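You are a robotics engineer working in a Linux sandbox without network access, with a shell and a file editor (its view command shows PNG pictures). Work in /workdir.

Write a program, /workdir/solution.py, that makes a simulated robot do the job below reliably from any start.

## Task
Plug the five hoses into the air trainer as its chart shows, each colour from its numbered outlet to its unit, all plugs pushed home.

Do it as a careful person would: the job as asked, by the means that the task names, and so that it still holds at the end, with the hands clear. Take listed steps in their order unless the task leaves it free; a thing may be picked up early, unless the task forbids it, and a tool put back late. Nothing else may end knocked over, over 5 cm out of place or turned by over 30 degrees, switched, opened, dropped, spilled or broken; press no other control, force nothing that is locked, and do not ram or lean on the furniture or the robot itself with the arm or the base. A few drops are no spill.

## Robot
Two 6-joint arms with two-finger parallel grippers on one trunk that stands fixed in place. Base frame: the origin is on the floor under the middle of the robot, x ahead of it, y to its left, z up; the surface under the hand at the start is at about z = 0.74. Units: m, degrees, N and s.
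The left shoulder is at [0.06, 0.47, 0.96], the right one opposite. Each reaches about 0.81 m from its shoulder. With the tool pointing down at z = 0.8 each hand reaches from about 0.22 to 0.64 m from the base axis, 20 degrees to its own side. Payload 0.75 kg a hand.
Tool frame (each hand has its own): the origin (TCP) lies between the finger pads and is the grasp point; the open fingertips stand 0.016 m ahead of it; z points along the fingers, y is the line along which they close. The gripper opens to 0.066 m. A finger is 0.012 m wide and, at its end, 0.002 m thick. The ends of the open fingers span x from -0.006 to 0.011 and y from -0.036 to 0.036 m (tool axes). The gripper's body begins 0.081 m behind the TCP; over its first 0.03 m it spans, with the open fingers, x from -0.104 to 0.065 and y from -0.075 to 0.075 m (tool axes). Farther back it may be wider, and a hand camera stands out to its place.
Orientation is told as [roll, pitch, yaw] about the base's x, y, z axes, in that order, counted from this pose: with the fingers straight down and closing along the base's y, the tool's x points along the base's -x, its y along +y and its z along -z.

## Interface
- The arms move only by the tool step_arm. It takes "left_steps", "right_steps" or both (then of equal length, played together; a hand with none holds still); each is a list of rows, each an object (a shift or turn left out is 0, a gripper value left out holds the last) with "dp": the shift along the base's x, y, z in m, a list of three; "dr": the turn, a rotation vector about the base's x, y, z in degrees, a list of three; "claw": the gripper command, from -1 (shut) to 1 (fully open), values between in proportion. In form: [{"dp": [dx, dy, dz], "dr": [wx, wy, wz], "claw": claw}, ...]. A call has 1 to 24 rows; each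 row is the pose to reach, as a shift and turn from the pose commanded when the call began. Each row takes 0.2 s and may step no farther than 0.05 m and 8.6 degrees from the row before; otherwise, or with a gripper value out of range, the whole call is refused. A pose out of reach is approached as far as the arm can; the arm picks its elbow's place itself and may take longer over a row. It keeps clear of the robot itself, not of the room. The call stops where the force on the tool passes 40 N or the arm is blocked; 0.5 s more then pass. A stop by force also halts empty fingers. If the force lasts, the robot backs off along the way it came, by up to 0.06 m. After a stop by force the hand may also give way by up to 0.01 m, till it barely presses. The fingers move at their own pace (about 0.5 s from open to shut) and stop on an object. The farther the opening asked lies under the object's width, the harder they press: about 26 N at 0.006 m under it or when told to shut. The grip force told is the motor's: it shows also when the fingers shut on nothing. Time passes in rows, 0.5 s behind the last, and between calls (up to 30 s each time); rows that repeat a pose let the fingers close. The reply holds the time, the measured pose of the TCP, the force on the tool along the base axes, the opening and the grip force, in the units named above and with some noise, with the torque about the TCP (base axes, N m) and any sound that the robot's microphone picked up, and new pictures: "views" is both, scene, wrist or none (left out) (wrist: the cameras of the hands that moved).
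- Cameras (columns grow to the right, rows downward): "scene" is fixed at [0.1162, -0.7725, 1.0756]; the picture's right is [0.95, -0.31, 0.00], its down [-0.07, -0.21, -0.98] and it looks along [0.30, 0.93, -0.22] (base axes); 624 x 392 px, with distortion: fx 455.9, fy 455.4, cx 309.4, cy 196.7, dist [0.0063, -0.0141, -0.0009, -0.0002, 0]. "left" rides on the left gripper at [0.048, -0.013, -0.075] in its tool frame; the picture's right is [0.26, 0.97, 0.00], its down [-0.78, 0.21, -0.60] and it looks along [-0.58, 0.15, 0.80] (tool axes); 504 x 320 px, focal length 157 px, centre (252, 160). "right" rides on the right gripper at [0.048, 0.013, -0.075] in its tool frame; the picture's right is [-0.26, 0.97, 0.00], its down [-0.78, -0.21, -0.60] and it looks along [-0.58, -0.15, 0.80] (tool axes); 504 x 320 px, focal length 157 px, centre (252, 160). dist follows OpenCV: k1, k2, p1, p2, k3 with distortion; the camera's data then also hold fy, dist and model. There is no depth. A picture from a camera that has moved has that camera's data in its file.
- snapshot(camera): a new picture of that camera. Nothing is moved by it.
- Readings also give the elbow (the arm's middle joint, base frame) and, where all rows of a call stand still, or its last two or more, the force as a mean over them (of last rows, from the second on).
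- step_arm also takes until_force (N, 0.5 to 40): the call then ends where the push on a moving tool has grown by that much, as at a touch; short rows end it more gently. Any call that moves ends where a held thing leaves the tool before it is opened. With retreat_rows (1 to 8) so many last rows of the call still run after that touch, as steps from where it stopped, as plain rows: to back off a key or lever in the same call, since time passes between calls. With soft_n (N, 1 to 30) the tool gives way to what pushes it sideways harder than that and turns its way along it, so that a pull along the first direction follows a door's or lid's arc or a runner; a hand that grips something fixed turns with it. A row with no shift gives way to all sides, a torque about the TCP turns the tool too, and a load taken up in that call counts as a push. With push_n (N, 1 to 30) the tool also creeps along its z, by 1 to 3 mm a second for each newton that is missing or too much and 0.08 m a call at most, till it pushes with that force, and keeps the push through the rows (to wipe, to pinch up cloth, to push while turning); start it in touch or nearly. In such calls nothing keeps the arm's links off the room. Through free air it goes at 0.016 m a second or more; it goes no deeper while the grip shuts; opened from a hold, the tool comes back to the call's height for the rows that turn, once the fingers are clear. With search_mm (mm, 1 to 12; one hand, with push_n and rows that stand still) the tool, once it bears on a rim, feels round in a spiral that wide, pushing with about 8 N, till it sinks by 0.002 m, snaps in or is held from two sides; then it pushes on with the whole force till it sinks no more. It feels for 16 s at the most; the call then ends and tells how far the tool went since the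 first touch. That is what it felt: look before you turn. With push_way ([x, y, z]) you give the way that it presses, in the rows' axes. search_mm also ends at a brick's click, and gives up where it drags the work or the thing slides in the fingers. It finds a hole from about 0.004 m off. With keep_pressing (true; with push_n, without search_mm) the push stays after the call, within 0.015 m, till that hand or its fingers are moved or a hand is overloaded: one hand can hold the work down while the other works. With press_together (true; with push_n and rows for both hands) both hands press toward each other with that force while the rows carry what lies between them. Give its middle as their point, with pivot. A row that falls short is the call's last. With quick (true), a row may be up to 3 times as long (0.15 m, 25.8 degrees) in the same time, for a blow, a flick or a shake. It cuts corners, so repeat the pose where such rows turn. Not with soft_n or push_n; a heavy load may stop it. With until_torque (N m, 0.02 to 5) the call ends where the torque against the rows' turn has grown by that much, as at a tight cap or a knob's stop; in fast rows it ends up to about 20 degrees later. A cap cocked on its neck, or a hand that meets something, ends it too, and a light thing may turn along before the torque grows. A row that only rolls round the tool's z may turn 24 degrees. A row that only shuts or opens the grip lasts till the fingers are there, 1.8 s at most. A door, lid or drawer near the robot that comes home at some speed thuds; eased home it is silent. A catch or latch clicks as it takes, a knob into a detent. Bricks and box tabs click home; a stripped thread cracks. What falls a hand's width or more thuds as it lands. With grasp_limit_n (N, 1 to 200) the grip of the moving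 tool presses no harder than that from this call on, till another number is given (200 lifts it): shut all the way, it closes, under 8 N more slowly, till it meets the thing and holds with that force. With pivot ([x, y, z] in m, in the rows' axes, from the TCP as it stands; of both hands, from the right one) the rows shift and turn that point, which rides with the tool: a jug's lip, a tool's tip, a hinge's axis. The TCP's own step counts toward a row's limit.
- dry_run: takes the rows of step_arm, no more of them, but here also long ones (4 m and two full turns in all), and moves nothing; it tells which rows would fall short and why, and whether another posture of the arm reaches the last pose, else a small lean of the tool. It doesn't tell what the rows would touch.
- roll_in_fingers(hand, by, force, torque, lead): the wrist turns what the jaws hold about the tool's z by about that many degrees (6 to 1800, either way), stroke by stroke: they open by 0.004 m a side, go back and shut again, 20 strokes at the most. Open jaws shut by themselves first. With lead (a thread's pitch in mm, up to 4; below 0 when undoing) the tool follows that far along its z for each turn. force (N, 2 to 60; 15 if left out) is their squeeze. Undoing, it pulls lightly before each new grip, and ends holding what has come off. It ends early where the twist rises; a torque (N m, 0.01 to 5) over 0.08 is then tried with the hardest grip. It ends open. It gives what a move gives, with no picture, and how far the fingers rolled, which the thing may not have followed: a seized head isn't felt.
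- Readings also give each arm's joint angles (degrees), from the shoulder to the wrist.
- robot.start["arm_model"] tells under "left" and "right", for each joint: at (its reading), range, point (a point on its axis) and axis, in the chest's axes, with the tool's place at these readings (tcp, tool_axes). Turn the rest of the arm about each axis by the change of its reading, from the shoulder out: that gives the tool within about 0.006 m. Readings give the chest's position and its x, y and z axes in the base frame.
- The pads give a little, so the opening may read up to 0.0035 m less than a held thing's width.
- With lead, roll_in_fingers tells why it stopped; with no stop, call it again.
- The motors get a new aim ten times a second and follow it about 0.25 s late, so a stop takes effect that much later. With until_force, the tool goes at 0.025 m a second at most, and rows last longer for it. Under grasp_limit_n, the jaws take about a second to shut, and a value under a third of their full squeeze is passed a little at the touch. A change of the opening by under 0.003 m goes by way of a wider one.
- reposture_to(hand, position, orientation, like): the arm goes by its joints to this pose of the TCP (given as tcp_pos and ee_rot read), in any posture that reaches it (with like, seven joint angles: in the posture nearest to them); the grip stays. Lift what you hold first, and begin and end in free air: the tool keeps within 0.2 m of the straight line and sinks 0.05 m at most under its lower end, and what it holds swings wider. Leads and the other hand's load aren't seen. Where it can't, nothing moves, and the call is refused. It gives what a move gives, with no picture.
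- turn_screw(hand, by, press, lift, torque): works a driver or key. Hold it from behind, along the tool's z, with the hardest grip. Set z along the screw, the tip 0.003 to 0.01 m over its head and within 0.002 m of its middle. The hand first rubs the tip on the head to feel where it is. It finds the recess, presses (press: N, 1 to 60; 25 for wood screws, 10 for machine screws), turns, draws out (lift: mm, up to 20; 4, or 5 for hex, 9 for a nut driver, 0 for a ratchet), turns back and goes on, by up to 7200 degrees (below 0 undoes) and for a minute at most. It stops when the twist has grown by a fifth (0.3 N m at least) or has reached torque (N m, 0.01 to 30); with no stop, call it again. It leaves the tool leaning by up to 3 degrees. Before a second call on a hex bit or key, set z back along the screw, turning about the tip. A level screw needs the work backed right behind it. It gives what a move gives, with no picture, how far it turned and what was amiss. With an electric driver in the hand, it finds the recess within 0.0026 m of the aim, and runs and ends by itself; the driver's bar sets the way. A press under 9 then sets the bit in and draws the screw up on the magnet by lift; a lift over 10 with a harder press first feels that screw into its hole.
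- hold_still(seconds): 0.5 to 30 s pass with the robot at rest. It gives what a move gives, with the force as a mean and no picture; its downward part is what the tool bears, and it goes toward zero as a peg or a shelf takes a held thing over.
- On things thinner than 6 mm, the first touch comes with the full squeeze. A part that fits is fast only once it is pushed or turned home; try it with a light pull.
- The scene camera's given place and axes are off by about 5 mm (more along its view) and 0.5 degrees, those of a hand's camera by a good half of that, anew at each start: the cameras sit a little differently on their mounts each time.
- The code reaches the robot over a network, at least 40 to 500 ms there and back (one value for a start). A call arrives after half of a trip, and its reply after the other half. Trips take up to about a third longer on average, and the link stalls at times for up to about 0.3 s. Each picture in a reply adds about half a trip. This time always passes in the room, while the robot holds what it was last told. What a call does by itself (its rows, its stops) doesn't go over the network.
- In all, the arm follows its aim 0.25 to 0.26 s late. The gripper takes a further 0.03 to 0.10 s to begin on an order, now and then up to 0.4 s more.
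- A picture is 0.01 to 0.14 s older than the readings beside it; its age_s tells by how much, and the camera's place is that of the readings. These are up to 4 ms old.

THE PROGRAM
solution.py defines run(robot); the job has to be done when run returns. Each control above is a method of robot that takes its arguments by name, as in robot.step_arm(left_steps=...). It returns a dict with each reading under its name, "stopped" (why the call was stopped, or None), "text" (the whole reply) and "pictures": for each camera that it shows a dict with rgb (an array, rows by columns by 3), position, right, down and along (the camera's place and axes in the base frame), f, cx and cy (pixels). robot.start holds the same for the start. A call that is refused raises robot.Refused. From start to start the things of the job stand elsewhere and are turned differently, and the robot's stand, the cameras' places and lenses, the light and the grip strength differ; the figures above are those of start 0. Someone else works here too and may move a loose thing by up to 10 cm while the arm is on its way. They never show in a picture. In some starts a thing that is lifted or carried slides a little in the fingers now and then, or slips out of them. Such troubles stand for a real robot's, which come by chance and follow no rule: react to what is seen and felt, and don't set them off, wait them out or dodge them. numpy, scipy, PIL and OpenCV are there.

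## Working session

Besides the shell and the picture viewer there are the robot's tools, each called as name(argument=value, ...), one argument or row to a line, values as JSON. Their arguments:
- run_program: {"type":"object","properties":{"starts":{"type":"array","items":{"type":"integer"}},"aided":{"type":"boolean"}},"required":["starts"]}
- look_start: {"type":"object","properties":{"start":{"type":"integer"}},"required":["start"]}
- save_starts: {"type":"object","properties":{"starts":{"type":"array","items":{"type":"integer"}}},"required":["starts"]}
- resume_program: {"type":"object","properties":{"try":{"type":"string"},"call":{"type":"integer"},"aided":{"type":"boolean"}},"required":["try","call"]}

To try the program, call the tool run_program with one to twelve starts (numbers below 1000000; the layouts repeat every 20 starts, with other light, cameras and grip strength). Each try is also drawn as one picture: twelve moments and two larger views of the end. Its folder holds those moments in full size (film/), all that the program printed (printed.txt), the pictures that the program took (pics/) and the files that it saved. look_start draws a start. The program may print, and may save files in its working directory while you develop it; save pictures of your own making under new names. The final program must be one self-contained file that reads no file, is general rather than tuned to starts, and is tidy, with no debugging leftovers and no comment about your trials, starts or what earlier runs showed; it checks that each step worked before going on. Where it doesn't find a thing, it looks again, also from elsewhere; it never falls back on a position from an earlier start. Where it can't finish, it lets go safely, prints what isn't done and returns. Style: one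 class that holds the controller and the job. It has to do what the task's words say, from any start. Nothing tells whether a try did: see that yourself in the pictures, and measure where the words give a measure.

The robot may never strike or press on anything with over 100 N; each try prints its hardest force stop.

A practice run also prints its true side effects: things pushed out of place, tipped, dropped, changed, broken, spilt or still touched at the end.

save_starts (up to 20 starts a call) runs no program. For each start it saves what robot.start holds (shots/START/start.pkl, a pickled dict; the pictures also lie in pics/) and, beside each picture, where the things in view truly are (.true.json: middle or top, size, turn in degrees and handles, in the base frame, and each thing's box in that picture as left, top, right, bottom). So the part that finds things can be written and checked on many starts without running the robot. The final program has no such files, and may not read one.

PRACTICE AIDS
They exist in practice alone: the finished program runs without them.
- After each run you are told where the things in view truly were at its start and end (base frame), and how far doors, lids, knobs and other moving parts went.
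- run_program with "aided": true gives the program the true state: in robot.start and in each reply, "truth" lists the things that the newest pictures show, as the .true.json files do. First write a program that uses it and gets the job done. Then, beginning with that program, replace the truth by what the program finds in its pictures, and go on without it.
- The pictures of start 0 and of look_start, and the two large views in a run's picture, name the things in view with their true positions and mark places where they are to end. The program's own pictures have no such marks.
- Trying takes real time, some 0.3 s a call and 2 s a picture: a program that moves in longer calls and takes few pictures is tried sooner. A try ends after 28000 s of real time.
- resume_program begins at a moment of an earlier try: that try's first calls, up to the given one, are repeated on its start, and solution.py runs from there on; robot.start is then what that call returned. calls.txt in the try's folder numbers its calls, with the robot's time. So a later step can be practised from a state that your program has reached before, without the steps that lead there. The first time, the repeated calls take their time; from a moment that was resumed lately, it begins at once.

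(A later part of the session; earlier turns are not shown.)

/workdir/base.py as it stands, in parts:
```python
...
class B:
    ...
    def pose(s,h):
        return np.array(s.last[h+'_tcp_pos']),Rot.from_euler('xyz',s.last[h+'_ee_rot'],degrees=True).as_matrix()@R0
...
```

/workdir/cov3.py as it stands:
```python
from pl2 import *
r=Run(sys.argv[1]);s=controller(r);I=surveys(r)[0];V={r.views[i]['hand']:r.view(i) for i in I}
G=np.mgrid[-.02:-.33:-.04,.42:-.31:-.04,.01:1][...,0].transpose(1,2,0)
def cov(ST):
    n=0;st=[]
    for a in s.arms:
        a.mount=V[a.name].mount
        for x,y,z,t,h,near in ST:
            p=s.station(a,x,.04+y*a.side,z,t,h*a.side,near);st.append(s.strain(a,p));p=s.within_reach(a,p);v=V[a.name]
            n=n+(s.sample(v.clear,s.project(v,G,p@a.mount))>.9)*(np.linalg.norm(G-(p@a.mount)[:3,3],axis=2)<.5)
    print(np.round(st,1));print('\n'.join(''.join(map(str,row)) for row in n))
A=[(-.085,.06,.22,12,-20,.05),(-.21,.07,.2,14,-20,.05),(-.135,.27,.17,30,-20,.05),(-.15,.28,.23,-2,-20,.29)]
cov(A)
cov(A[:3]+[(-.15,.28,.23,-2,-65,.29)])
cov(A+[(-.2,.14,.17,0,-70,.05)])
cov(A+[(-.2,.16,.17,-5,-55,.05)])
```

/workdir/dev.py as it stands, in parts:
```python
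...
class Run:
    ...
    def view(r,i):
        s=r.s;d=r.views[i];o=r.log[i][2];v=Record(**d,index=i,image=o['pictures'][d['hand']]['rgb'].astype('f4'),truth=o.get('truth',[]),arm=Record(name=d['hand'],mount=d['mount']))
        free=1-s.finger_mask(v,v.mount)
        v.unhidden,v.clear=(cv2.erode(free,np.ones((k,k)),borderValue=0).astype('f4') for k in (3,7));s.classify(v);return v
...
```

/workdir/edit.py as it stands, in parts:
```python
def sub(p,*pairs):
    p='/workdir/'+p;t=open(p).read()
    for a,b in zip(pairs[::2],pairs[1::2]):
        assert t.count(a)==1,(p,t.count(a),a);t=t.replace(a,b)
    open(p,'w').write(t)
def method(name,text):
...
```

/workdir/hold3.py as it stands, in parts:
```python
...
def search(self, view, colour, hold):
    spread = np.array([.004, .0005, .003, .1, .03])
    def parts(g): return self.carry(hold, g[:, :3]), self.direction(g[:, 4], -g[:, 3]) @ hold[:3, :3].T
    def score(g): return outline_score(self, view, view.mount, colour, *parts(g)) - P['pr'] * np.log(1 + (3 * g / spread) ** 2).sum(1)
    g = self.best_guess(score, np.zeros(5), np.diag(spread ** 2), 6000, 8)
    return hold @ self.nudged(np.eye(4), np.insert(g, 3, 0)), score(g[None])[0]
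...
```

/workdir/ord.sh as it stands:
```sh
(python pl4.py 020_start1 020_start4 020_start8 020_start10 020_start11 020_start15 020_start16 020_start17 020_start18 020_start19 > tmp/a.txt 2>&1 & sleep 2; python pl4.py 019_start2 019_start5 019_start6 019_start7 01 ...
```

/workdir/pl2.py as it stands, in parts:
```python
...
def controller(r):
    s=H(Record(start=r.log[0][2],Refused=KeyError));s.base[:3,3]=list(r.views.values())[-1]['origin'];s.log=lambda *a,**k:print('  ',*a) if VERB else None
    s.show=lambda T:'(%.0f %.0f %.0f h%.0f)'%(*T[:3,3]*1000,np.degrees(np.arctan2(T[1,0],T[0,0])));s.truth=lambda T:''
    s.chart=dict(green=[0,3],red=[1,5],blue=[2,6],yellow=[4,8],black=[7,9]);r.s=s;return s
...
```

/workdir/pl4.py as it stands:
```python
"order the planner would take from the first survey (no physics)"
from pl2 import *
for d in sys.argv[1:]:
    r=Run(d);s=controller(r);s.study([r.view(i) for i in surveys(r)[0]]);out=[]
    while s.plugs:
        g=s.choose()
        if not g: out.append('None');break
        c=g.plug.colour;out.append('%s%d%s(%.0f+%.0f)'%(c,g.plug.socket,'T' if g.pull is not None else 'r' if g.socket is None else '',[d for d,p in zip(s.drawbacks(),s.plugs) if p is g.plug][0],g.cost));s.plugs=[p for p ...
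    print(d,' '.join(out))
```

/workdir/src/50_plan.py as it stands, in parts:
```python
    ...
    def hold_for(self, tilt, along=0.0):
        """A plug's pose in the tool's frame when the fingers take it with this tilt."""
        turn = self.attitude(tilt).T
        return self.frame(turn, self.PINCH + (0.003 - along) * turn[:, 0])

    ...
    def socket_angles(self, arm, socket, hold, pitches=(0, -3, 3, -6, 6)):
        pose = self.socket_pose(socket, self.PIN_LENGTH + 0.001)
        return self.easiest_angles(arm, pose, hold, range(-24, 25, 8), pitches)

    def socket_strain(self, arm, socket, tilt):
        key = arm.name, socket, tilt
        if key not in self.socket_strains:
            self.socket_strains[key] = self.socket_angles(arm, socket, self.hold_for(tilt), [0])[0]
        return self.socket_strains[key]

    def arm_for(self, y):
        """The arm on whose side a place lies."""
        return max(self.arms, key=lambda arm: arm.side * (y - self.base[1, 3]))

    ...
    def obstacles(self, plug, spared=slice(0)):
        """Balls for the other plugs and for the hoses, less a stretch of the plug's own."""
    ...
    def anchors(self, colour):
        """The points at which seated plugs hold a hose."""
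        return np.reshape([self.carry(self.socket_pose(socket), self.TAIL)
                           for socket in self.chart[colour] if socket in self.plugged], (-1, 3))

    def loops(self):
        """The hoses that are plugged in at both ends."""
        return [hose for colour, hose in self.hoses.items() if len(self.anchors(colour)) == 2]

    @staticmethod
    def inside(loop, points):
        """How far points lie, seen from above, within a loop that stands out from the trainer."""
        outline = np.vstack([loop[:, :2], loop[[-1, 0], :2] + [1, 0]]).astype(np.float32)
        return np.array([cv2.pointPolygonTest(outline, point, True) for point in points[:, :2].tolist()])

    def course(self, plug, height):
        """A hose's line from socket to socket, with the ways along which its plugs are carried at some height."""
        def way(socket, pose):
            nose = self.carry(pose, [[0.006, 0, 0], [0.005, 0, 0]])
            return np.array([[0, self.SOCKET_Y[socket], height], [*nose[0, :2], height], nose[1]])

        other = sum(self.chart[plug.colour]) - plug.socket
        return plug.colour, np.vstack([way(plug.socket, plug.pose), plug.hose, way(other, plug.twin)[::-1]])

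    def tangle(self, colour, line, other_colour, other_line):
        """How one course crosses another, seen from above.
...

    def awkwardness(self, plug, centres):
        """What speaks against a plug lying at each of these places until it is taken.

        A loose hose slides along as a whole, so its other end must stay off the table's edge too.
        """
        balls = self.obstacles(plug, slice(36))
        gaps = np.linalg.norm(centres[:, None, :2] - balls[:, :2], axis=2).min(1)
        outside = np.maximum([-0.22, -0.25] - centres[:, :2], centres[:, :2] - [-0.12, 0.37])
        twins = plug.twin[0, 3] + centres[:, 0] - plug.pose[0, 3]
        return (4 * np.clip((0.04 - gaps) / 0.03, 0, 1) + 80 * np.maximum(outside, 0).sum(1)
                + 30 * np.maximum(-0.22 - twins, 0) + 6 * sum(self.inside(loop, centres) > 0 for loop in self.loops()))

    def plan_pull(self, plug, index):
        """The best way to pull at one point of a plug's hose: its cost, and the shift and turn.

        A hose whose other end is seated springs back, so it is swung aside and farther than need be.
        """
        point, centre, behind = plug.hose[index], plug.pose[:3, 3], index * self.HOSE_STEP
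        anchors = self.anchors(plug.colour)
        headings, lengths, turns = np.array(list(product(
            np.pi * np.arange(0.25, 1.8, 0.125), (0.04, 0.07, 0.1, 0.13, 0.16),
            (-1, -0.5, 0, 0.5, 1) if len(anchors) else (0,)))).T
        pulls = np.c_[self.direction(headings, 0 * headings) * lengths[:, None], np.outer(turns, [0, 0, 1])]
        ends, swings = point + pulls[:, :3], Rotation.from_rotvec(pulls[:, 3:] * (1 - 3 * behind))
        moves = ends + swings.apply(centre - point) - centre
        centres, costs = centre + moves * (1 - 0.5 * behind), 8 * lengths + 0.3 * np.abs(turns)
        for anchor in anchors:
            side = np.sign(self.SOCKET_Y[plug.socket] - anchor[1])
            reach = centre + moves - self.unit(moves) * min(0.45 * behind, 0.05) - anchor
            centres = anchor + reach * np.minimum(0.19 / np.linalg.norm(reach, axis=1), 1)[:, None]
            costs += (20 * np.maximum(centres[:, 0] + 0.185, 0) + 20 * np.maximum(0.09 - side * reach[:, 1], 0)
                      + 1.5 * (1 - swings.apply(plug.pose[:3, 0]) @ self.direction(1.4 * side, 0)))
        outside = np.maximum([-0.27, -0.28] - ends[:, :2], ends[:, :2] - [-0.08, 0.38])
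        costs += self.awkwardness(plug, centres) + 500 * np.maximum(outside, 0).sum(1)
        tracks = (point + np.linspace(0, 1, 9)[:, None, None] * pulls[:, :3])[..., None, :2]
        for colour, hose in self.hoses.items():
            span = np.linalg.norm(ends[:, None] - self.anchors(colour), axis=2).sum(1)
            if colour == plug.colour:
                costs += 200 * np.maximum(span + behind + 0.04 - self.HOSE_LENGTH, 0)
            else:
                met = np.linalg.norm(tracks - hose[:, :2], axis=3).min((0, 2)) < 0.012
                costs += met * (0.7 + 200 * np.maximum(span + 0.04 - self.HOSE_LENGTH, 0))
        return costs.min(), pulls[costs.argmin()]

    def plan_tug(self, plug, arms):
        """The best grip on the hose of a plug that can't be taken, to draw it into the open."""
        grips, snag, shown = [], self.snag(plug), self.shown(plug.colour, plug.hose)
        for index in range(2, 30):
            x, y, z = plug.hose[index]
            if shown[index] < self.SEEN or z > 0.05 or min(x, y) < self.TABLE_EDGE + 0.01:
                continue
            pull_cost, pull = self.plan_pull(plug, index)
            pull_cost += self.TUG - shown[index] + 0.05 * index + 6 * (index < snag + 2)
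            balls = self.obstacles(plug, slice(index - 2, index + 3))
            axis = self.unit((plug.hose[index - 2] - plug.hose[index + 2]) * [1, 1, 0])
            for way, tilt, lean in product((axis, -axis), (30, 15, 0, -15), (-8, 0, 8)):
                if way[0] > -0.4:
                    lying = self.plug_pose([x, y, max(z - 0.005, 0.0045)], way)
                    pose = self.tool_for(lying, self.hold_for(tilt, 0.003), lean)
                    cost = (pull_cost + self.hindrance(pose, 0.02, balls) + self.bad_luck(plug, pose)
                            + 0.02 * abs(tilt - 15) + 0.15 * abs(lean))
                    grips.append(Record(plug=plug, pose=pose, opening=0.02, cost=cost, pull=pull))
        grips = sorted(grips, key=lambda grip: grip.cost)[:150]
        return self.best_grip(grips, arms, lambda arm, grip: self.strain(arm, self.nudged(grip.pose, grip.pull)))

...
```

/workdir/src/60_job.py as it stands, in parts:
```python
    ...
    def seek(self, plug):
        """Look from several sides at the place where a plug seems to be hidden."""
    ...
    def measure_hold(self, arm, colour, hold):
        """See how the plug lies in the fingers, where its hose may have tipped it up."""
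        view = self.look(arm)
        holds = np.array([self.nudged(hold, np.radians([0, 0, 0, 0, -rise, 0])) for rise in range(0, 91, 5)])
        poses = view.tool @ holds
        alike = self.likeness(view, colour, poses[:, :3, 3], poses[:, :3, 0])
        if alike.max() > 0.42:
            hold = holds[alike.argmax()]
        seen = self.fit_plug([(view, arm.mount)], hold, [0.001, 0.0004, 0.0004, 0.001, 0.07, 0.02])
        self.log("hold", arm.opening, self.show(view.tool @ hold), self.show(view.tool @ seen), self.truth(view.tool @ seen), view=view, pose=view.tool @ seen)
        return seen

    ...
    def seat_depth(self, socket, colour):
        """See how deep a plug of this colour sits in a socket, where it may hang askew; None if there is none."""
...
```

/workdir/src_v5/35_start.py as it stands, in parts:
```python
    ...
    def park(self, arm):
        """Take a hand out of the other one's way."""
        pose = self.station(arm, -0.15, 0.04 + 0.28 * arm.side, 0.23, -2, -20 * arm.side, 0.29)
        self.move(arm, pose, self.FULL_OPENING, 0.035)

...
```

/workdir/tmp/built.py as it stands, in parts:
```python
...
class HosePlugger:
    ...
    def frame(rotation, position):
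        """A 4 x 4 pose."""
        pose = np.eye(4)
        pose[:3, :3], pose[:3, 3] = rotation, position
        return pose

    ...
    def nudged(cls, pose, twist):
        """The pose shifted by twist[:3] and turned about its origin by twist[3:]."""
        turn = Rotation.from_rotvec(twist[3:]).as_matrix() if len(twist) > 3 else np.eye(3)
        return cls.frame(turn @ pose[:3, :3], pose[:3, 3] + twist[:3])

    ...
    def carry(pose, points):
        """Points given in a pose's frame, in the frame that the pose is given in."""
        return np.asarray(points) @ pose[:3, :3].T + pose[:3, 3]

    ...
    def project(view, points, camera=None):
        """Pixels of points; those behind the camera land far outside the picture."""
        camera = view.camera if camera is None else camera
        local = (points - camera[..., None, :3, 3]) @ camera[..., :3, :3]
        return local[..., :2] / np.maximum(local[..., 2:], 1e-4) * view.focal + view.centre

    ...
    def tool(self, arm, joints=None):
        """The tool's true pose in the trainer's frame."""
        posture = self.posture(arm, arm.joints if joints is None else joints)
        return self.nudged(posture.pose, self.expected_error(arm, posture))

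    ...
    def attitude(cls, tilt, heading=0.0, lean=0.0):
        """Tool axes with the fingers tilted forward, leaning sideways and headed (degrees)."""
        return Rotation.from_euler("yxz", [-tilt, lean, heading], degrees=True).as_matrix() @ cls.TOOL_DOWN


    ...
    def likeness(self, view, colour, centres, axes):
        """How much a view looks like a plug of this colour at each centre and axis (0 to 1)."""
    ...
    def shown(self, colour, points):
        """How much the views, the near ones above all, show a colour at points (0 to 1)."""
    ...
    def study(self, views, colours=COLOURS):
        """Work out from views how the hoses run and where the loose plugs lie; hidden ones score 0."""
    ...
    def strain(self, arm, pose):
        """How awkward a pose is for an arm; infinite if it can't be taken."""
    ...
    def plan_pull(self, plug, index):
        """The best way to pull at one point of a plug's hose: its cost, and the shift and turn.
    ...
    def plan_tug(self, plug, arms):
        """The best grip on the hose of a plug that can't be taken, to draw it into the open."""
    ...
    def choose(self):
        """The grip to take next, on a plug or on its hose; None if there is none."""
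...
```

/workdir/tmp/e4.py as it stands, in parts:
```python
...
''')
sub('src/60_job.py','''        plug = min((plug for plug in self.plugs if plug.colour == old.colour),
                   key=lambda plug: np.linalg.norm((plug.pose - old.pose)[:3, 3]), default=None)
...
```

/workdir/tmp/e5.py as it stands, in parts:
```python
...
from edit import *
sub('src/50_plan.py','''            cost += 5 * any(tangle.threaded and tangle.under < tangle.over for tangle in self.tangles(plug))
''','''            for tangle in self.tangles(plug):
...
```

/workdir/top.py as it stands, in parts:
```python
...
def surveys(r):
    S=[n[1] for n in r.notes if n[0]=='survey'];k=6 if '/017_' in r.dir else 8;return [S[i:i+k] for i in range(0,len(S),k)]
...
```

```bash
cd /workdir; cat > tmp/e6.py <<'EOF'
import sys;sys.path.insert(0,'/workdir')
from edit import *
sub('src/50_plan.py','''            np.pi * np.arange(0.25, 1.8, 0.125), (0.04, 0.07, 0.1, 0.13, 0.16),
''','''            np.pi * np.arange(0.25, 1.8, 0.125), (0.05, 0.075, 0.1, 0.125, 0.15)[len(anchors):],
''','min(0.45 * behind, 0.05)','min(0.01 + 0.45 * behind, 0.055)',
'''            if colour == plug.colour:
                costs += 200 * np.maximum(span + behind + 0.04 - self.HOSE_LENGTH, 0)
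            else:
                met = np.linalg.norm(tracks - hose[:, :2], axis=3).min((0, 2)) < 0.012
                costs += met * (0.7 + 200 * np.maximum(span + 0.04 - self.HOSE_LENGTH, 0))
''','''            points = plug.hose[index + 12:] if colour == plug.colour else hose
            met = np.linalg.norm(tracks - points[:, :2], axis=3).min((0, 2), initial=1) < 0.012
            if colour == plug.colour:
                costs += 3 * met + 200 * np.maximum(span + behind + 0.04 - self.HOSE_LENGTH, 0)
            else:
                costs += met * (0.7 + 200 * np.maximum(span + 0.04 - self.HOSE_LENGTH, 0))
''','''            nose = self.carry(pose, [[0.006, 0, 0], [0.005, 0, 0]])
            return np.array([[0, self.SOCKET_Y[socket], height], [*nose[0, :2], height], nose[1]])
''','''            nose = self.carry(pose, [0.001, 0, 0])
            return np.array([[0, self.SOCKET_Y[socket], height], [*nose[:2], height], pose[:3, 3]])
''')
EOF
python tmp/e6.py; V=1 python pl2.py 021 20:600 27:575 33:200 38:502 38:656 24:470 33:405 2>&1 | cut -c1-160; python cov3.py 021_start20 | sed -n '1,18p'
```

```text
     doubt red (-142 108 8 h57) 0.49 fit 0.64 free 0.66 [-0.16  0.08  0.  ]
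     red 1 (-142 108 8 h57) score 0.49 drawback -12.0 snag 0 left t33 o0.030 s1 cost 12.8
     tug red right at [-161.66   13.98   21.25] by [-75.    0.   28.5] cost 7.4
20:600 3.2s 0.8s ('red', 1, 'right', 'cost 7.4', 'tug', '(-142 108 8 h57)', array([-0.07,  0.  ,  0.5 ]))
     red 5 (-74 274 8 h-10) score 0.78 drawback 0.0 snag 1 left t33 o0.030 sNone cost 5.3
     tug red left at [-121.05  282.15   16.67] by [-50.   0.   0.] cost 6.7
27:575 3.9s 0.5s ('red', 5, 'left', 'cost 6.7', 'tug', '(-74 274 8 h-10)', array([-0.05,  0.  ,  0.  ]))
     doubt blue (-76 8 8 h27) 0.48 fit 0.47 free 0.49 [-0.1  -0.01  0.  ]
     doubt black (-91 -134 9 h37) 0.48 fit 0.39 free 0.46 [-0.23 -0.31  0.07]
     black 7 (-91 -134 9 h37) score 0.48 drawback -12.0 snag 0 right t20 o0.030 s7 cost 12.3
     tug black right at [-124.21 -160.63   16.67] by [-92.39 -38.27  57.  ] cost 7.9
33:200 8.7s 0.6s ('black', 7, 'right', 'cost 7.9', 'tug', '(-91 -134 9 h37)', array([-0.09, -0.04,  1.  ]))
     red 5 (-71 237 8 h11) score 0.66 drawback 0.0 snag 2 left t20 o0.021 s5 cost 3.7
     tug red None
38:502 3.8s 0.4s ('red', 5, 'left', 'cost 3.7', 5, '(-71 237 8 h11)', False)
     doubt red (-22 6 59 h26) 0.33 fit 0.37 free 0.53 [-0.06 -0.03  0.01]
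     swap red 1 [1]
     tug red right at [-172.96  -66.22   37.94] by [-38.27  92.39  57.  ] cost 17.4
38:656 3.2s 0.6s ('red', 1, 'right', 'cost 17.4', 'tug', '(-35 -27 11 h11)', array([-0.04,  0.09,  1.  ]))
     swap blue 6 [2, 6]
     swap blue 2 [2, 6]
     blue 6 (-193 16 8 h124) score 0.65 drawback 0.0 snag 0 right t20 o0.030 s6 cost 9.7
     tug blue right at [-131.57 -106.37   32.22] by [19.13 46.19  0.  ] cost 8.9
24:470 3.9s 0.6s ('blue', 6, 'right', 'cost 8.9', 'tug', '(-193 16 8 h124)', array([0.02, 0.05, 0.  ]))
     doubt blue (-75 8 8 h24) 0.43 fit 0.47 free 0.48 [-0.1  -0.    0.01]
     blue 2 (-98 57 8 h19) score 0.79 drawback 0.0 snag 0 left t33 o0.030 s2 cost 0.3
33:405 5.7s 0.2s ('blue', 2, 'left', 'cost 0.3', 2, '(-98 57 8 h19)', False)
[0. 0. 0. 0. 0. 0. 0. 0.]
4455543566666445554
4455545566665555554
3555545556655545555
2244555677775555542
1233333444443333333
1233333444443333331
0001122233322221100
0000000000000000000
[0. 0. 0. 0. 0. 0. 0. 0.]
4455544678877445554
4455556688876655554
3555556678866655555
2244555577775555542
1233322222222233333
0233322222222233331
0112221111111222210
0011111000001111100
```

```bash
cd /workdir; sed -i 's/,np.ones(46)\]/]/' pl4.py; sh ord.sh
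```

```text
1 black7(4+0) yellow8(0+1) blue6(0+0) green3(0+0) red5(0+1)
4 black9(2+0) yellow8(0+0) green3(0+0) blue6(0+0) red5(0+0)
8 black9(0+0) yellow8(0+5) blue6(0+0) red5(0+0) green3(0+1)
10 black9(1+0) blue6(0+0) yellow4(0+0) green3(0+1) red5(0+2)
11 black9(1+2) yellow8(0+0) blue6(0+0) green3(4+3) red5(0+0)
15 black9(2+1) yellow8(0+0) blue6(0+0) green3(0+0) red5(0+1)
16 black9(1+0) yellow8(0+0) blue6(0+1) green3(0+1) red5(0+0)
17 black9(1+0) green3(5+0) yellow4(8+0) blue6(0+0) red5(0+1)
18 black9(0+0) yellow8(0+0) blue6(0+0) green3(0+0) red5T(0+9)
19 black9(1+3) yellow8(0+0) blue6(0+1) green3(0+1) red5(0+0)
2 black9(1+3) yellow8(0+1) blue6(0+1) green3(0+0) red5(0+0)
5 black9(1+2) yellow8(0+0) blue6(0+0) green3(0+0) red5(0+1)
6 black9(1+1) yellow8(0+0) blue6(0+1) green3(0+1) red5r(0+4)
7 black9(2+1) yellow8(0+0) blue6(0+0) red5r(0+4) green3(0+1)
9 yellow8(0+0) black7(4+0) green3(0+0) blue6(0+0) red5(0+0)
12 black9(1+1) yellow8(0+0) blue6(0+0) green3(0+0) red5(0+1)
13 blue6(0+0) yellow8(0+1) black7(4+0) green3(0+2) red5(0+3)
14 black9(0+1) yellow8(0+0) blue6(0+0) green3(0+0) red5(0+2)
0 black9(2+0) blue2(0+0) yellow8(0+0) green3(0+2) red5(0+0)
3 black7(4+1) yellow8(0+1) blue6(0+0) green3(0+0) red5r(0+4)
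```

```bash
cd /workdir; cat > t1.py <<'EOF'
from pl2 import *
r=Run('021_start38');s=controller(r);I=[x for x in surveys(r) if x[0]<=502][-1];V=[r.view(i) for i in I];s.plugged=V[0].plugged;s.study(V);s.choose();print(s.base[:3,3])
p=[p for p in s.plugs if p.socket==5][0]
for i in range(2,20,2): c,u=s.plan_pull(p,i);print(i,(p.hose[i]*1000).round(),round(c,1),u.round(3)[:2])
a=s.arms[0]
for y in (.1,.2,.3,.38):
  for t in (30,15,0,-15): print(y,t,[round(s.strain(a,s.frame(s.attitude(t),[x,y,.016])),1) for x in (-.15,-.18,-.21,-.24,-.27)])
EOF
python t1.py | sed 's/np.float64//g'
```

```text
[-0.5    0.003 -0.74 ]
2 [-110.  228.    4.] 11.0 [-0.   -0.05]
4 [-124.  222.    3.] 1.9 [-0.106 -0.106]
6 [-138.  217.    2.] 2.0 [-0.106 -0.106]
8 [-152.  212.    3.] 2.1 [-0.106 -0.106]
10 [-165.  206.    6.] 2.3 [-0.092 -0.038]
12 [-177.  197.    5.] 2.3 [-0.092 -0.038]
14 [-189.  188.    5.] 2.4 [-0.075  0.   ]
16 [-202.  180.    4.] 3.2 [-0.071  0.071]
18 [-216.  177.    3.] 1.4 [-0.048  0.115]
0.1 30 [(0.0), (0.5), inf, inf, inf]
0.1 15 [(0.0), (0.0), inf, inf, inf]
0.1 0 [(0.0), (0.0), (0.0), inf, inf]
0.1 -15 [(0.0), (0.0), (0.0), (0.0), inf]
0.2 30 [(0.0), (0.5), inf, inf, inf]
0.2 15 [(0.0), (0.0), inf, inf, inf]
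0.2 0 [(0.0), (0.0), (0.0), inf, inf]
0.2 -15 [(0.0), (0.0), (0.0), (0.0), inf]
0.3 30 [(1.0), (1.4), inf, inf, inf]
0.3 15 [(0.9), (1.3), inf, inf, inf]
0.3 0 [(0.0), (0.0), (0.0), inf, inf]
0.3 -15 [(0.0), (0.0), (0.0), (0.0), inf]
0.38 30 [(5.3), (6.8), inf, inf, inf]
0.38 15 [(3.5), (4.3), inf, inf, inf]
0.38 0 [inf, (0.0), (0.1), inf, inf]
0.38 -15 [inf, inf, (0.0), (0.0), inf]
```

```bash
cd /workdir; cat > tmp/e7.py <<'EOF'
import sys;sys.path.insert(0,'/workdir')
from edit import *
sub('src/50_plan.py','''        grips = sorted(grips, key=lambda grip: grip.cost)[:150]
''','','np.maximum([-0.27, -0.28] - ends','np.maximum([-0.25, -0.28] - ends')
sub('src/35_start.py','0.23, -2, -20 * arm.side, 0.29)','0.23, -2, -55 * arm.side, 0.29)')
EOF
python tmp/e7.py; V=1 python pl2.py 021 20:600 38:502 38:656 33:505 22:729:1 2>&1 | cut -c1-160
cat > hd.py <<'EOF'
"pitch scan on all logged hold views"
from pl2 import *
import re
out=[]
for n in sorted(os.path.basename(os.path.dirname(p)) for p in glob.glob('runs/0*/log.pkl') if p>'runs/020'):
    r=Run(n);s=controller(r);txt=open(r.dir+'/dev.txt').read();col=None;N={k[1]:k[2][0] for k in r.notes if k[0]=='hold'}
    for l in txt.split('\n'):
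        w=l.split()
        if len(w)>2 and w[1]=='TAKE': col=w[2]
        if len(w)>2 and w[1]=='hold':
            i=int(w[0]);v=r.view(i);P=N[i];m=re.search(r'true\(.* p(-?\d+)\)',l)
            hold=np.linalg.inv(v.tool)@P;p0=np.degrees(np.arcsin(P[2,0]))
            poses=v.tool@np.array([s.nudged(hold,np.radians([0,0,0,0,p0-a,0])) for a in range(0,91,5)]);a=s.likeness(v,col,poses[:,:3,3],poses[:,:3,0])
            out.append((a[0],a.max()))
            if a.argmax()>1 or a.max()<.45 or abs(p0)>12: print(n[1:3],n[9:],i,col,'a0 %.2f max %.2f at %d  fit %.0f true %s'%(a[0],a.max(),a.argmax()*5,p0,m and m[1]))
print(len(out),np.percentile(out,[1,5,25,50,75],axis=0).T.round(2))
EOF
python hd.py
```

```text
     doubt red (-142 108 8 h57) 0.49 fit 0.64 free 0.66 [-0.16  0.08  0.  ]
     red 1 (-142 108 8 h57) score 0.49 drawback -12.0 snag 0 left t33 o0.030 s1 cost 12.8
     tug red right at [-161.66   13.98   21.25] by [-75.    0.   28.5] cost 7.4
20:600 3.1s 0.7s ('red', 1, 'right', 'cost 7.4', 'tug', '(-142 108 8 h57)', array([-0.07,  0.  ,  0.5 ]))
     red 5 (-71 237 8 h11) score 0.66 drawback 0.0 snag 2 left t20 o0.021 s5 cost 3.7
     tug red left at [-202.98  178.85   15.12] by [-38.27  92.39   0.  ] cost 10.2
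38:502 3.5s 0.4s ('red', 5, 'left', 'cost 10.2', 'tug', '(-71 237 8 h11)', array([-0.04,  0.09,  0.  ]))
     doubt red (-22 6 59 h26) 0.33 fit 0.37 free 0.53 [-0.06 -0.03  0.01]
     swap red 1 [1]
     tug red right at [-172.96  -66.22   37.94] by [-38.27  92.39  57.  ] cost 17.4
38:656 3.0s 0.6s ('red', 1, 'right', 'cost 17.4', 'tug', '(-35 -27 11 h11)', array([-0.04,  0.09,  1.  ]))
     doubt blue (-20 -35 58 h-37) 0.00 fit 0.14 free 0.37 [-0.33 -0.05 -0.01]
     tug blue left at [-250.61  -36.07   44.97] by [ 38.27  92.39 -57.  ] cost 9.3
33:505 4.7s 0.2s ('blue', 2, 'left', 'cost 9.3', 'tug', '(-355 -51 -15 h-171)', array([ 0.04,  0.09, -1.  ]))
     doubt green (-168 69 11 h-175) 0.00 fit 0.30 free 0.46 [-0.27  0.16  0.05]
     tug green left at [-253.71  177.37   53.55] by [70.71 70.71  0.  ] cost 7.6
22:729:1 3.8s 0.2s ('green', 0, 'left', 'cost 7.6', 'tug', '(-290 148 53 h-140)', array([0.07, 0.07, 0.  ]))
20 1 66 green a0 0.23 max 0.24 at 90  fit 0 true 1
20 1 118 green a0 0.42 max 0.42 at 0  fit 1 true 3
20 1 170 blue a0 0.23 max 0.25 at 90  fit 3 true 4
20 1 219 blue a0 0.53 max 0.75 at 25  fit 3 true 21
20 1 279 blue a0 0.27 max 0.29 at 5  fit 1 true 1
20 1 331 yellow a0 0.21 max 0.24 at 65  fit -1 true 3
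20 1 448 yellow a0 0.19 max 0.51 at 80  fit 4 true 83
20 10 67 blue a0 0.23 max 0.24 at 90  fit 2 true 1
20 10 116 blue a0 0.20 max 0.27 at 35  fit 1 true 0
20 10 169 yellow a0 0.20 max 0.27 at 90  fit -5 true -5
20 10 224 yellow a0 0.31 max 0.37 at 10  fit 3 true 2
20 10 262 yellow a0 0.33 max 0.36 at 15  fit 1 true 1
20 10 319 black a0 0.22 max 0.25 at 10  fit -0 true -1
20 10 376 black a0 0.18 max 0.18 at 0  fit -0 true 0
20 10 425 green a0 0.24 max 0.27 at 90  fit 1 true 1
20 10 506 green a0 0.18 max 0.20 at 45  fit 2 true 2
20 10 556 red a0 0.19 max 0.25 at 90  fit 1 true 1
20 10 611 red a0 0.25 max 0.27 at 20  fit -1 true 1
20 11 65 black a0 0.20 max 0.30 at 85  fit 1 true -1
20 11 115 black a0 0.18 max 0.18 at 0  fit 1 true 1
20 11 168 green a0 0.22 max 0.30 at 90  fit 4 true 4
20 11 216 green a0 0.32 max 0.32 at 0  fit 3 true 4
20 11 267 yellow a0 0.23 max 0.32 at 75  fit -2 true 1
20 11 317 yellow a0 0.35 max 0.39 at 90  fit -2 true -1
20 11 372 blue a0 0.28 max 0.33 at 90  fit -1 true 0
20 11 426 blue a0 0.26 max 0.30 at 5  fit 1 true 1
20 11 509 red a0 0.36 max 0.36 at 0  fit -5 true -4
20 11 560 red a0 0.17 max 0.22 at 60  fit -1 true -1
20 15 67 black a0 0.25 max 0.36 at 90  fit -3 true 0
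20 15 175 black a0 0.18 max 0.24 at 90  fit 1 true 1
20 15 227 yellow a0 0.20 max 0.34 at 85  fit 2 true 2
20 15 277 yellow a0 0.24 max 0.24 at 5  fit 2 true 3
20 15 331 blue a0 0.23 max 0.29 at 15  fit 1 true 1
20 15 386 blue a0 0.27 max 0.27 at 0  fit 1 true 1
20 15 437 green a0 0.19 max 0.19 at 0  fit -2 true -2
20 15 488 green a0 0.18 max 0.22 at 85  fit -3 true -3
20 15 538 red a0 0.18 max 0.26 at 90  fit 1 true 0
20 15 594 red a0 0.16 max 0.25 at 90  fit -4 true -4
20 16 65 black a0 0.20 max 0.21 at 85  fit -0 true -1
20 16 150 black a0 0.15 max 0.19 at 70  fit -0 true 0
20 16 202 yellow a0 0.24 max 0.30 at 85  fit -3 true 0
20 16 257 yellow a0 0.38 max 0.39 at 5  fit 2 true 3
20 16 314 green a0 0.18 max 0.20 at 5  fit 0 true 0
20 16 378 green a0 0.19 max 0.27 at 90  fit 1 true 1
20 16 438 blue a0 0.23 max 0.24 at 15  fit 1 true 1
20 16 493 blue a0 0.20 max 0.21 at 5  fit -0 true 0
20 16 541 red a0 0.21 max 0.30 at 90  fit 2 true 4
20 16 599 red a0 0.21 max 0.22 at 90  fit 1 true 1
20 17 66 green a0 0.16 max 0.22 at 80  fit 0 true 0
20 17 153 green a0 0.16 max 0.19 at 5  fit -1 true -1
20 17 208 yellow a0 0.17 max 0.20 at 90  fit 2 true 2
20 17 259 yellow a0 0.17 max 0.25 at 65  fit 0 true 0
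20 17 313 blue a0 0.21 max 0.24 at 90  fit 0 true 1
20 17 368 blue a0 0.13 max 0.18 at 90  fit 1 true 1
20 17 496 red a0 0.14 max 0.18 at 65  fit -5 true -5
20 17 573 black a0 0.16 max 0.19 at 80  fit 1 true 0
20 17 705 black a0 0.23 max 0.28 at 85  fit 3 true 3
20 18 65 black a0 0.19 max 0.20 at 5  fit 1 true 1
20 18 112 black a0 0.29 max 0.31 at 10  fit 1 true 3
20 18 162 blue a0 0.28 max 0.32 at 5  fit 0 true -1
20 18 217 blue a0 0.29 max 0.29 at 0  fit 1 true 1
20 18 267 yellow a0 0.24 max 0.34 at 65  fit -2 true 0
20 18 324 yellow a0 0.29 max 0.65 at 20  fit 6 true 17
20 18 413 green a0 0.21 max 0.24 at 5  fit 2 true 2
20 18 467 green a0 0.25 max 0.25 at 0  fit 0 true 0
20 18 517 red a0 0.19 max 0.20 at 10  fit -3 true -19
20 18 599 red a0 0.33 max 0.34 at 80  fit -4 true -2
20 18 683 red a0 0.24 max 0.25 at 25  fit 1 true 1
20 18 839 green a0 0.30 max 0.30 at 0  fit 2 true 1
20 19 67 black a0 0.32 max 0.38 at 85  fit -2 true 1
20 19 120 black a0 0.20 max 0.23 at 5  fit 1 true 0
20 19 174 yellow a0 0.28 max 0.32 at 80  fit -0 true 2
20 19 231 yellow a0 0.34 max 0.45 at 15  fit 4 true 5
20 19 279 blue a0 0.23 max 0.25 at 15  fit -0 true 0
20 19 335 blue a0 0.23 max 0.25 at 5  fit -1 true -1
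20 19 385 green a0 0.32 max 0.32 at 0  fit -0 true -1
20 19 436 green a0 0.28 max 0.28 at 0  fit 6 true 6
20 19 487 red a0 0.19 max 0.25 at 40  fit 1 true 1
20 19 544 red a0 0.22 max 0.23 at 40  fit -0 true 0
20 4 66 black a0 0.26 max 0.26 at 0  fit -0 true 0
20 4 148 black a0 0.18 max 0.20 at 50  fit -1 true 0
20 4 196 yellow a0 0.23 max 0.33 at 75  fit -3 true -1
20 4 246 yellow a0 0.41 max 0.44 at 5  fit 0 true 1
20 4 299 blue a0 0.40 max 0.41 at 10  fit 1 true 0
20 4 467 green a0 0.19 max 0.21 at 5  fit 0 true 0
20 4 519 green a0 0.20 max 0.25 at 90  fit -3 true -2
20 4 571 red a0 0.25 max 0.34 at 90  fit 2 true 1
20 4 609 red a0 0.19 max 0.24 at 75  fit 1 true 1
20 4 664 red a0 0.32 max 0.33 at 5  fit 1 true 2
20 4 793 blue a0 0.21 max 0.23 at 5  fit 0 true 0
20 4 904 blue a0 0.31 max 0.41 at 90  fit 1 true 0
20 8 66 black a0 0.12 max 0.18 at 65  fit 1 true 2
20 8 115 black a0 0.28 max 0.36 at 85  fit -2 true 0
20 8 175 yellow a0 0.18 max 0.23 at 30  fit 0 true -1
20 8 229 yellow a0 0.21 max 0.31 at 90  fit 1 true 1
20 8 279 blue a0 0.26 max 0.28 at 5  fit 0 true 0
20 8 327 blue a0 0.20 max 0.24 at 90  fit 1 true 2
20 8 408 green a0 0.39 max 0.39 at 0  fit -2 true -1
20 8 457 green a0 0.17 max 0.22 at 85  fit -2 true -2
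20 8 508 red a0 0.13 max 0.24 at 20  fit -2 true -2
20 8 557 red a0 0.14 max 0.21 at 20  fit -3 true -3
21 20 65 black a0 0.18 max 0.20 at 5  fit -0 true 0
21 20 114 black a0 0.29 max 0.39 at 5  fit 3 true 3
21 20 164 blue a0 0.23 max 0.25 at 45  fit 1 true 1
21 20 216 blue a0 0.34 max 0.39 at 90  fit 1 true -1
21 20 264 yellow a0 0.33 max 0.33 at 0  fit -3 true 7
21 20 362 yellow a0 0.22 max 0.33 at 90  fit 2 true 2
21 20 414 yellow a0 0.40 max 0.41 at 90  fit 4 true 5
21 20 467 green a0 0.23 max 0.27 at 90  fit -1 true 0
21 20 519 green a0 0.29 max 0.31 at 5  fit 0 true 0
21 20 576 red a0 0.21 max 0.26 at 90  fit 1 true 1
21 20 818 red a0 0.23 max 0.28 at 65  fit 3 true 2
21 21 67 black a0 0.36 max 0.36 at 85  fit 0 true 1
21 21 188 black a0 0.14 max 0.24 at 90  fit 2 true 15
21 21 272 black a0 0.20 max 0.20 at 0  fit 2 true 2
21 21 321 yellow a0 0.26 max 0.37 at 85  fit -2 true -1
21 21 373 yellow a0 0.22 max 0.25 at 5  fit 3 true 5
21 21 423 blue a0 0.25 max 0.27 at 5  fit 1 true 1
21 21 472 blue a0 0.23 max 0.24 at 85  fit -2 true -2
21 21 526 green a0 0.27 max 0.27 at 5  fit 3 true 5
21 21 575 green a0 0.16 max 0.26 at 90  fit -4 true -3
21 21 625 red a0 0.36 max 0.50 at 75  fit -2 true -2
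21 21 676 red a0 0.18 max 0.24 at 80  fit -2 true -2
21 22 66 black a0 0.23 max 0.23 at 0  fit 1 true 1
21 22 122 black a0 0.29 max 0.33 at 5  fit -2 true 0
21 22 195 blue a0 0.34 max 0.37 at 10  fit 0 true 0
21 22 243 blue a0 0.25 max 0.29 at 10  fit 3 true 3
21 22 301 yellow a0 0.26 max 0.37 at 90  fit 0 true 4
21 22 364 yellow a0 0.38 max 0.44 at 90  fit 4 true 6
21 22 543 red a0 0.36 max 0.46 at 90  fit -2 true 0
21 22 597 red a0 0.16 max 0.22 at 70  fit -2 true -2
21 23 69 black a0 0.21 max 0.25 at 80  fit 1 true 1
21 23 118 black a0 0.15 max 0.23 at 90  fit 1 true 0
21 23 167 yellow a0 0.24 max 0.35 at 90  fit -3 true -1
21 23 266 yellow a0 0.39 max 0.44 at 90  fit 3 true 3
21 23 315 blue a0 0.34 max 0.36 at 5  fit 0 true 0
21 23 369 blue a0 0.29 max 0.38 at 5  fit 2 true 1
21 23 422 green a0 0.31 max 0.31 at 0  fit 0 true 0
21 23 470 green a0 0.23 max 0.25 at 80  fit 1 true 2
21 24 66 black a0 0.19 max 0.19 at 55  fit 0 true 0
21 24 115 black a0 0.31 max 0.41 at 10  fit 8 true 10
21 24 189 yellow a0 0.18 max 0.33 at 90  fit -1 true -2
21 24 239 yellow a0 0.33 max 0.34 at 10  fit 4 true 4
21 24 289 green a0 0.17 max 0.18 at 5  fit 0 true 0
21 24 342 green a0 0.15 max 0.22 at 90  fit -5 true -4
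21 24 395 red a0 0.17 max 0.21 at 40  fit 2 true 2
21 24 452 red a0 0.20 max 0.28 at 50  fit 3 true 4
21 24 575 blue a0 0.27 max 0.32 at 10  fit 5 true 5
21 24 621 blue a0 0.25 max 0.25 at 85  fit 2 true 3
21 24 671 blue a0 0.10 max 0.16 at 25  fit 1 true 0
21 27 66 black a0 0.19 max 0.19 at 0  fit 1 true 1
21 27 117 black a0 0.25 max 0.33 at 90  fit 0 true 4
21 27 186 yellow a0 0.27 max 0.33 at 80  fit 1 true 2
21 27 238 yellow a0 0.48 max 0.54 at 75  fit 2 true 2
21 27 277 yellow a0 0.36 max 0.56 at 75  fit 77 true -1
21 27 316 yellow a0 0.39 max 0.42 at 15  fit -2 true 6
21 27 377 blue a0 0.32 max 0.36 at 5  fit 0 true 0
21 27 425 blue a0 0.32 max 0.32 at 0  fit 3 true 3
21 27 476 green a0 0.23 max 0.38 at 20  fit 1 true 9
21 27 553 green a0 0.17 max 0.23 at 25  fit -3 true -3
21 27 669 red a0 0.25 max 0.28 at 25  fit -1 true -1
21 27 755 red a0 0.22 max 0.26 at 90  fit 2 true 6
21 31 66 black a0 0.18 max 0.22 at 5  fit 2 true 2
21 31 114 black a0 0.28 max 0.42 at 15  fit 6 true 8
21 31 164 yellow a0 0.25 max 0.38 at 85  fit 1 true 2
21 31 266 blue a0 0.36 max 0.37 at 5  fit -1 true 0
21 31 317 blue a0 0.22 max 0.22 at 0  fit -1 true -1
21 31 465 green a0 0.28 max 0.30 at 20  fit 1 true 1
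21 31 522 green a0 0.35 max 0.35 at 0  fit -2 true -1
21 31 571 red a0 0.23 max 0.29 at 85  fit 1 true 1
21 31 623 red a0 0.19 max 0.24 at 20  fit 1 true 1
21 33 66 yellow a0 0.24 max 0.32 at 90  fit 3 true 6
21 33 122 yellow a0 0.24 max 0.40 at 85  fit 3 true 4
21 33 179 black a0 0.18 max 0.23 at 70  fit 1 true 0
21 33 274 black a0 0.24 max 0.29 at 75  fit -3 true -1
21 33 330 green a0 0.20 max 0.22 at 10  fit 3 true 5
21 33 385 green a0 0.16 max 0.24 at 90  fit -3 true -3
21 33 482 blue a0 0.36 max 0.38 at 80  fit 2 true 1
21 33 580 blue a0 0.29 max 0.34 at 90  fit 6 true 6
21 33 619 blue a0 0.24 max 0.31 at 90  fit 3 true 3
21 33 671 red a0 0.18 max 0.22 at 90  fit 1 true 1
21 33 726 red a0 0.18 max 0.24 at 90  fit -1 true -1
21 37 97 yellow a0 0.24 max 0.30 at 85  fit 1 true 4
21 37 151 yellow a0 0.20 max 0.23 at 90  fit 2 true 3
21 37 204 green a0 0.21 max 0.26 at 5  fit 0 true 0
21 37 254 green a0 0.18 max 0.28 at 85  fit 2 true 2
21 37 393 black a0 0.21 max 0.21 at 0  fit 1 true 0
21 37 450 blue a0 0.25 max 0.32 at 10  fit 2 true 2
21 37 500 blue a0 0.28 max 0.30 at 5  fit 2 true 3
21 37 550 red a0 0.38 max 0.46 at 75  fit -1 true 0
21 37 599 red a0 0.16 max 0.24 at 85  fit -2 true -2
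21 38 66 black a0 0.20 max 0.22 at 60  fit 1 true 1
21 38 116 black a0 0.31 max 0.39 at 10  fit 3 true 5
21 38 184 yellow a0 0.22 max 0.33 at 90  fit -2 true 1
21 38 234 yellow a0 0.32 max 0.49 at 90  fit -1 true -3
21 38 285 blue a0 0.30 max 0.33 at 10  fit -0 true -1
21 38 358 blue a0 0.30 max 0.30 at 0  fit 1 true 1
21 38 404 green a0 0.14 max 0.15 at 5  fit -1 true 0
21 38 475 green a0 0.22 max 0.24 at 80  fit 2 true 4
21 38 633 red a0 0.31 max 0.36 at 90  fit -2 true 0
21 38 725 red a0 0.35 max 0.35 at 0  fit -1 true -3
21 38 802 red a0 0.44 max 0.55 at 65  fit 1 true -1
21 38 840 red a0 0.23 max 0.28 at 15  fit -0 true 2
21 38 942 red a0 0.21 max 0.49 at 25  fit 7 true 24
21 38 1078 red a0 0.24 max 0.28 at 75  fit -0 true 3
208 [[0.13 0.15 0.19 0.23 0.29]
 [0.18 0.19 0.24 0.28 0.35]]
```

```bash
cd /workdir; cat > tmp/e8.py <<'EOF'
import sys;sys.path.insert(0,'/workdir')
from edit import *
sub('src/50_plan.py','plug.hose[index + 12:]','plug.hose[max(index + 12, 32):]')
sub('src/60_job.py','if alike.max() > 0.42:','if alike.max() > alike[0] + 0.21:')
EOF
python tmp/e8.py; V=1 python pl2.py 021 38:502 2>&1 | cut -c1-160
cat > t1.py <<'EOF'
from pl2 import *
r=Run('021_start38');s=controller(r)
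for a in s.arms:
  for t in (10,20,26,33,40): print(a.name[0],t,' '.join('%.1f'%s.socket_strain(a,k,t) for k in range(10)))
for t in (14,20,24,28): print(t,[(round(x[0],1),x[1]) for k in (0,2,4,8) for x in [s.socket_angles(s.arm_for(s.SOCKET_Y[k]),k,s.hold_for(t))]])
# seat views
import re
for l in open(r.dir+'/dev.txt'):
    w=l.split()
    if w[1]=='seat' and int(w[0])>700:
        s.look_at=lambda *a:r.view(int(w[0]));s.truth=lambda T:'';d=s.seat_depth(int(w[2]),w[3]);print(w[0],w[2:6],d and round(d*1000-26,1))
# seek poses
for tgt in ([-.28,.1,0],[-.28,-.2,0],[-.22,0,0],[-.1,.3,0]):
    s.move=lambda a,p,*k:print((p[:3,3]*1000).round(),round(s.strain(a,p),1),s.project(r.view(966),np.array([tgt]),p@a.mount).round(),end=' ');s.look=lambda a:None;s.park=lambda a:print();s.study=lambda *a:0
    if 'look_at' in vars(s): del s.look_at
    s.seek(Record(pose=s.frame(np.eye(3),tgt),colour='red'))
EOF
python t1.py | sed 's/np.float64//g'
```

```text
     red 5 (-71 237 8 h11) score 0.66 drawback 0.0 snag 2 left t20 o0.021 s5 cost 3.7
     tug red left at [-190.01  186.71   15.12] by [-47.84 115.48   0.  ] cost 9.7
38:502 3.2s 0.3s ('red', 5, 'left', 'cost 9.7', 'tug', '(-71 237 8 h11)', array([-0.05,  0.12,  0.  ]))
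l 10 inf inf inf 0.5 0.6 1.0 5.6 inf inf inf
l 20 inf inf inf 0.0 0.1 0.2 0.3 1.7 inf inf
l 26 2.6 inf 1.0 0.0 0.0 0.1 0.3 0.8 inf inf
l 33 0.1 0.1 0.1 0.1 0.1 0.1 0.2 0.5 inf inf
l 40 0.2 0.1 0.1 0.1 0.1 0.1 0.2 0.4 inf inf
r 10 inf inf inf inf 3.7 0.8 0.6 0.5 inf inf
r 20 inf inf inf 1.1 0.3 0.2 0.1 0.0 inf inf
r 26 inf inf inf 0.6 0.3 0.1 0.0 0.0 1.0 4.5
r 33 inf inf inf 0.4 0.2 0.1 0.1 0.1 0.1 0.1
r 40 inf inf inf 0.4 0.2 0.1 0.1 0.1 0.1 0.1
14 [(inf, (-24, -6)), (inf, (-24, -6)), ((0.1), (-8, 0)), (inf, (-24, -6))]
20 [(inf, (-24, -6)), (inf, (-24, -6)), ((0.1), (-8, 0)), (inf, (-24, -6))]
24 [((2.3), (-24, 0)), ((1.2), (24, 0)), ((0.0), (0, 0)), ((1.2), (-24, 0))]
28 [((0.7), (8, -3)), ((0.7), (0, -3)), ((0.0), (0, 0)), ((0.7), (0, -3))]
746 ['0', 'green', '0.69', '(-12.5'] -12.6
750 ['1', 'red', 'EMPTY', '0.02'] None
752 ['2', 'blue', '0.72', '(-12.8'] -12.8
754 ['3', 'green', '0.52', '(-12.1'] -12.1
756 ['4', 'yellow', '0.61', '(-12.3'] -12.3
761 ['5', 'red', 'EMPTY', '0.01'] None
763 ['6', 'blue', '0.67', '(-12.5'] -12.5
765 ['7', 'black', '0.60', '(-12.7'] -12.7
767 ['8', 'yellow', '0.76', '(-12.0'] -12.0
769 ['9', 'black', '0.59', '(-12.2'] -12.2
856 ['1', 'red', '0.70', '(-12.3'] -12.3
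966 ['5', 'red', 'EMPTY', '0.24'] -19.2
1097 ['5', 'red', '0.60', '(-11.2'] -11.2
1100 ['0', 'green', '0.67', '(-12.7'] -12.7
1102 ['1', 'red', '0.66', '(-12.1'] -12.1
1104 ['2', 'blue', '0.76', '(-13.0'] -13.0
1126 ['2', 'blue', '0.73', '(-12.5'] -12.5
1128 ['3', 'green', '0.59', '(-12.7'] -12.8
1130 ['4', 'yellow', '0.64', '(-12.5'] -12.5
1133 ['5', 'red', '0.63', '(-11.6'] -11.6
1135 ['6', 'blue', '0.70', '(-12.6'] -12.6
1137 ['7', 'black', '0.56', '(-12.7'] -12.7
1139 ['8', 'yellow', '0.74', '(-11.9'] -11.9
1141 ['9', 'black', '0.56', '(-12.1'] -12.1
[-279.   62.  100.] 0.1 [[277. 123.]] [-229.   99.  100.] 0.0 [[236.  87.]] [-266.  148.  100.] 0.0 [[204. 119.]] 
[-279. -162.  100.] 0.1 [[226. 123.]] [-229. -199.  100.] 0.0 [[267.  88.]] [-266. -248.  100.] 0.0 [[298. 120.]] 
[-256.  -17.  100.] 0.0 [[249. 115.]] [-206.  -17.  100.] 0.0 [[274. 106.]] [-244.  -48.  100.] 0.0 [[276. 123.]] 
[-168.  258.  100.] 0.0 [[261. 120.]] [-118.  301.  100.] 0.0 [[253. 108.]] [-155.  346.  100.] 0.1 [[244. 121.]] 
```

```bash
cd /workdir; cat > tmp/e9.py <<'EOF'
import sys;sys.path.insert(0,'/workdir')
from edit import *
method('awkwardness','''
    @staticmethod
    def outside(points, low, high):
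        """How far points lie, seen from above, outside a rectangle."""
        return np.abs(points[:, :2] - np.clip(points[:, :2], low, high)).sum(1)

    def awkwardness(self, plug, centres):
        """What speaks against a plug lying at each of these places until it is taken."""
        balls = self.obstacles(plug, slice(36))
        gaps = np.linalg.norm(centres[:, None, :2] - balls[:, :2], axis=2).min(1)
        costs = 4 * np.clip((0.04 - gaps) / 0.03, 0, 1) + 80 * self.outside(centres, [-0.22, -0.25], [-0.12, 0.35])
        if not len(self.anchors(plug.colour)):
            # A loose hose slides along as a whole.
            costs += 30 * self.outside(centres + (plug.twin - plug.pose)[:3, 3], [-0.22, -0.25], [0, 0.35])
        return costs + 6 * sum(self.inside(loop, centres) > 0 for loop in self.loops())
''')
sub('src/50_plan.py','''        outside = np.maximum([-0.25, -0.28] - ends[:, :2], ends[:, :2] - [-0.08, 0.38])
        costs += self.awkwardness(plug, centres) + 500 * np.maximum(outside, 0).sum(1)
''','''        costs += self.awkwardness(plug, centres) + 500 * self.outside(ends, [-0.25, -0.28], [-0.08, 0.38])
''')
EOF
python tmp/e9.py; V=1 python pl2.py 021 38:502 2>&1 | cut -c1-160; cat build.sh; ./build.sh; python -c "import solution"; rm -rf src_v6; cp -r src src_v6; df -h /workdir | tail -1; du -sh runs
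```

```text
     red 5 (-71 237 8 h11) score 0.66 drawback 0.0 snag 2 left t20 o0.021 s5 cost 3.7
     tug red left at [-184.28  191.64   15.12] by [-38.27  92.39   0.  ] cost 10.1
38:502 3.4s 0.4s ('red', 5, 'left', 'cost 10.1', 'tug', '(-71 237 8 h11)', array([-0.04,  0.09,  0.  ]))
#!/bin/sh
cd /workdir; cat src/*.py devwrap.py > solution.py; python -m py_compile solution.py
/dev/vda        252G  7.2G   74G   9% /
5.3G	runs
```

```bash
cd /workdir; cat > t1.py <<'EOF'
from pl2 import *
r=Run('021_start38');s=controller(r);I=[x for x in surveys(r) if x[0]<=502][-1];V=[r.view(i) for i in I];s.plugged=V[0].plugged;s.study(V);s.choose()
p=[p for p in s.plugs if p.socket==5][0];sh=s.shown('red',p.hose)
G=[];s.best_grip=lambda g,*a:G.extend(g);s.plan_tug(p,s.arms);a=s.arms[0]
for i in range(2,20,2):
    c,u=s.plan_pull(p,i);g=[g for g in G if np.linalg.norm(s.carry(g.pose,s.PINCH)[:2]-p.hose[i,:2])<.001][1::3]
    print(i,(p.hose[i]*1000).round(),round(c,1),u.round(3)[:2],sh[i].round(2),['%.1f+%.1f+%.1f'%(x.cost,s.strain(a,x.pose),s.strain(a,s.nudged(x.pose,u))) for x in g])
EOF
python t1.py | sed 's/np.float64//g'
```

```text
2 [-110.  228.    4.] 11.0 [-0.   -0.05] 0.65 ['25.0+0.0+0.0', '35.9+0.0+0.0', '36.4+0.9+0.9', '36.7+inf+inf']
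4 [-124.  222.    3.] 1.0 [-0.115 -0.048] 0.79 ['8.5+0.0+inf', '8.5+0.0+inf', '14.8+0.0+inf', '20.5+inf+0.4']
6 [-138.  217.    2.] 2.0 [-0.106 -0.106] 0.71 ['9.2+0.0+inf', '9.1+0.0+inf', '9.7+0.0+inf', '13.6+inf+0.7']
8 [-152.  212.    3.] 2.2 [-0.092 -0.038] 0.81 ['9.1+0.0+inf', '9.1+0.0+inf', '9.7+0.0+inf', '10.3+0.0+0.7']
10 [-165.  206.    6.] 2.4 [-0.075  0.   ] 0.71 ['9.5+0.0+inf', '9.2+0.0+inf', '9.7+0.0+inf', '10.3+0.0+0.7']
12 [-177.  197.    5.] 1.8 [-0.071  0.071] 0.81 ['8.9+0.8+inf', '8.6+0.0+inf', '9.0+0.0+inf', '9.5+0.0+inf']
14 [-189.  188.    5.] 2.5 [-0.038  0.092] 0.81 ['9.7+inf+inf', '9.4+0.0+inf', '9.7+0.0+inf', '10.1+0.0+0.0']
16 [-202.  180.    4.] 2.5 [-0.038  0.092] 0.83 ['9.8+inf+inf', '9.5+inf+inf', '9.8+0.0+inf', '10.1+0.0+0.6']
18 [-216.  177.    3.] 4.8 [-0.038  0.092] 0.81 ['12.2+inf+inf', '11.9+inf+inf', '12.2+0.0+inf', '12.5+0.0+0.7']
```

```bash
cd /workdir; ls runs/021_start38/ runs/021_start38/film | head -30
```

```text
runs/021_start38/:
calls.pkl
calls.txt
dev.txt
film
film.png
log.pkl
pics
printed.txt
solution.py

runs/021_start38/film:
00_0s.png
01_56s.png
02_119s.png
03_192s.png
04_311s.png
05_480s.png
06_661s.png
07_868s.png
08_1072s.png
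09_1323s.png
10_1629s.png
11_2001s.png
```

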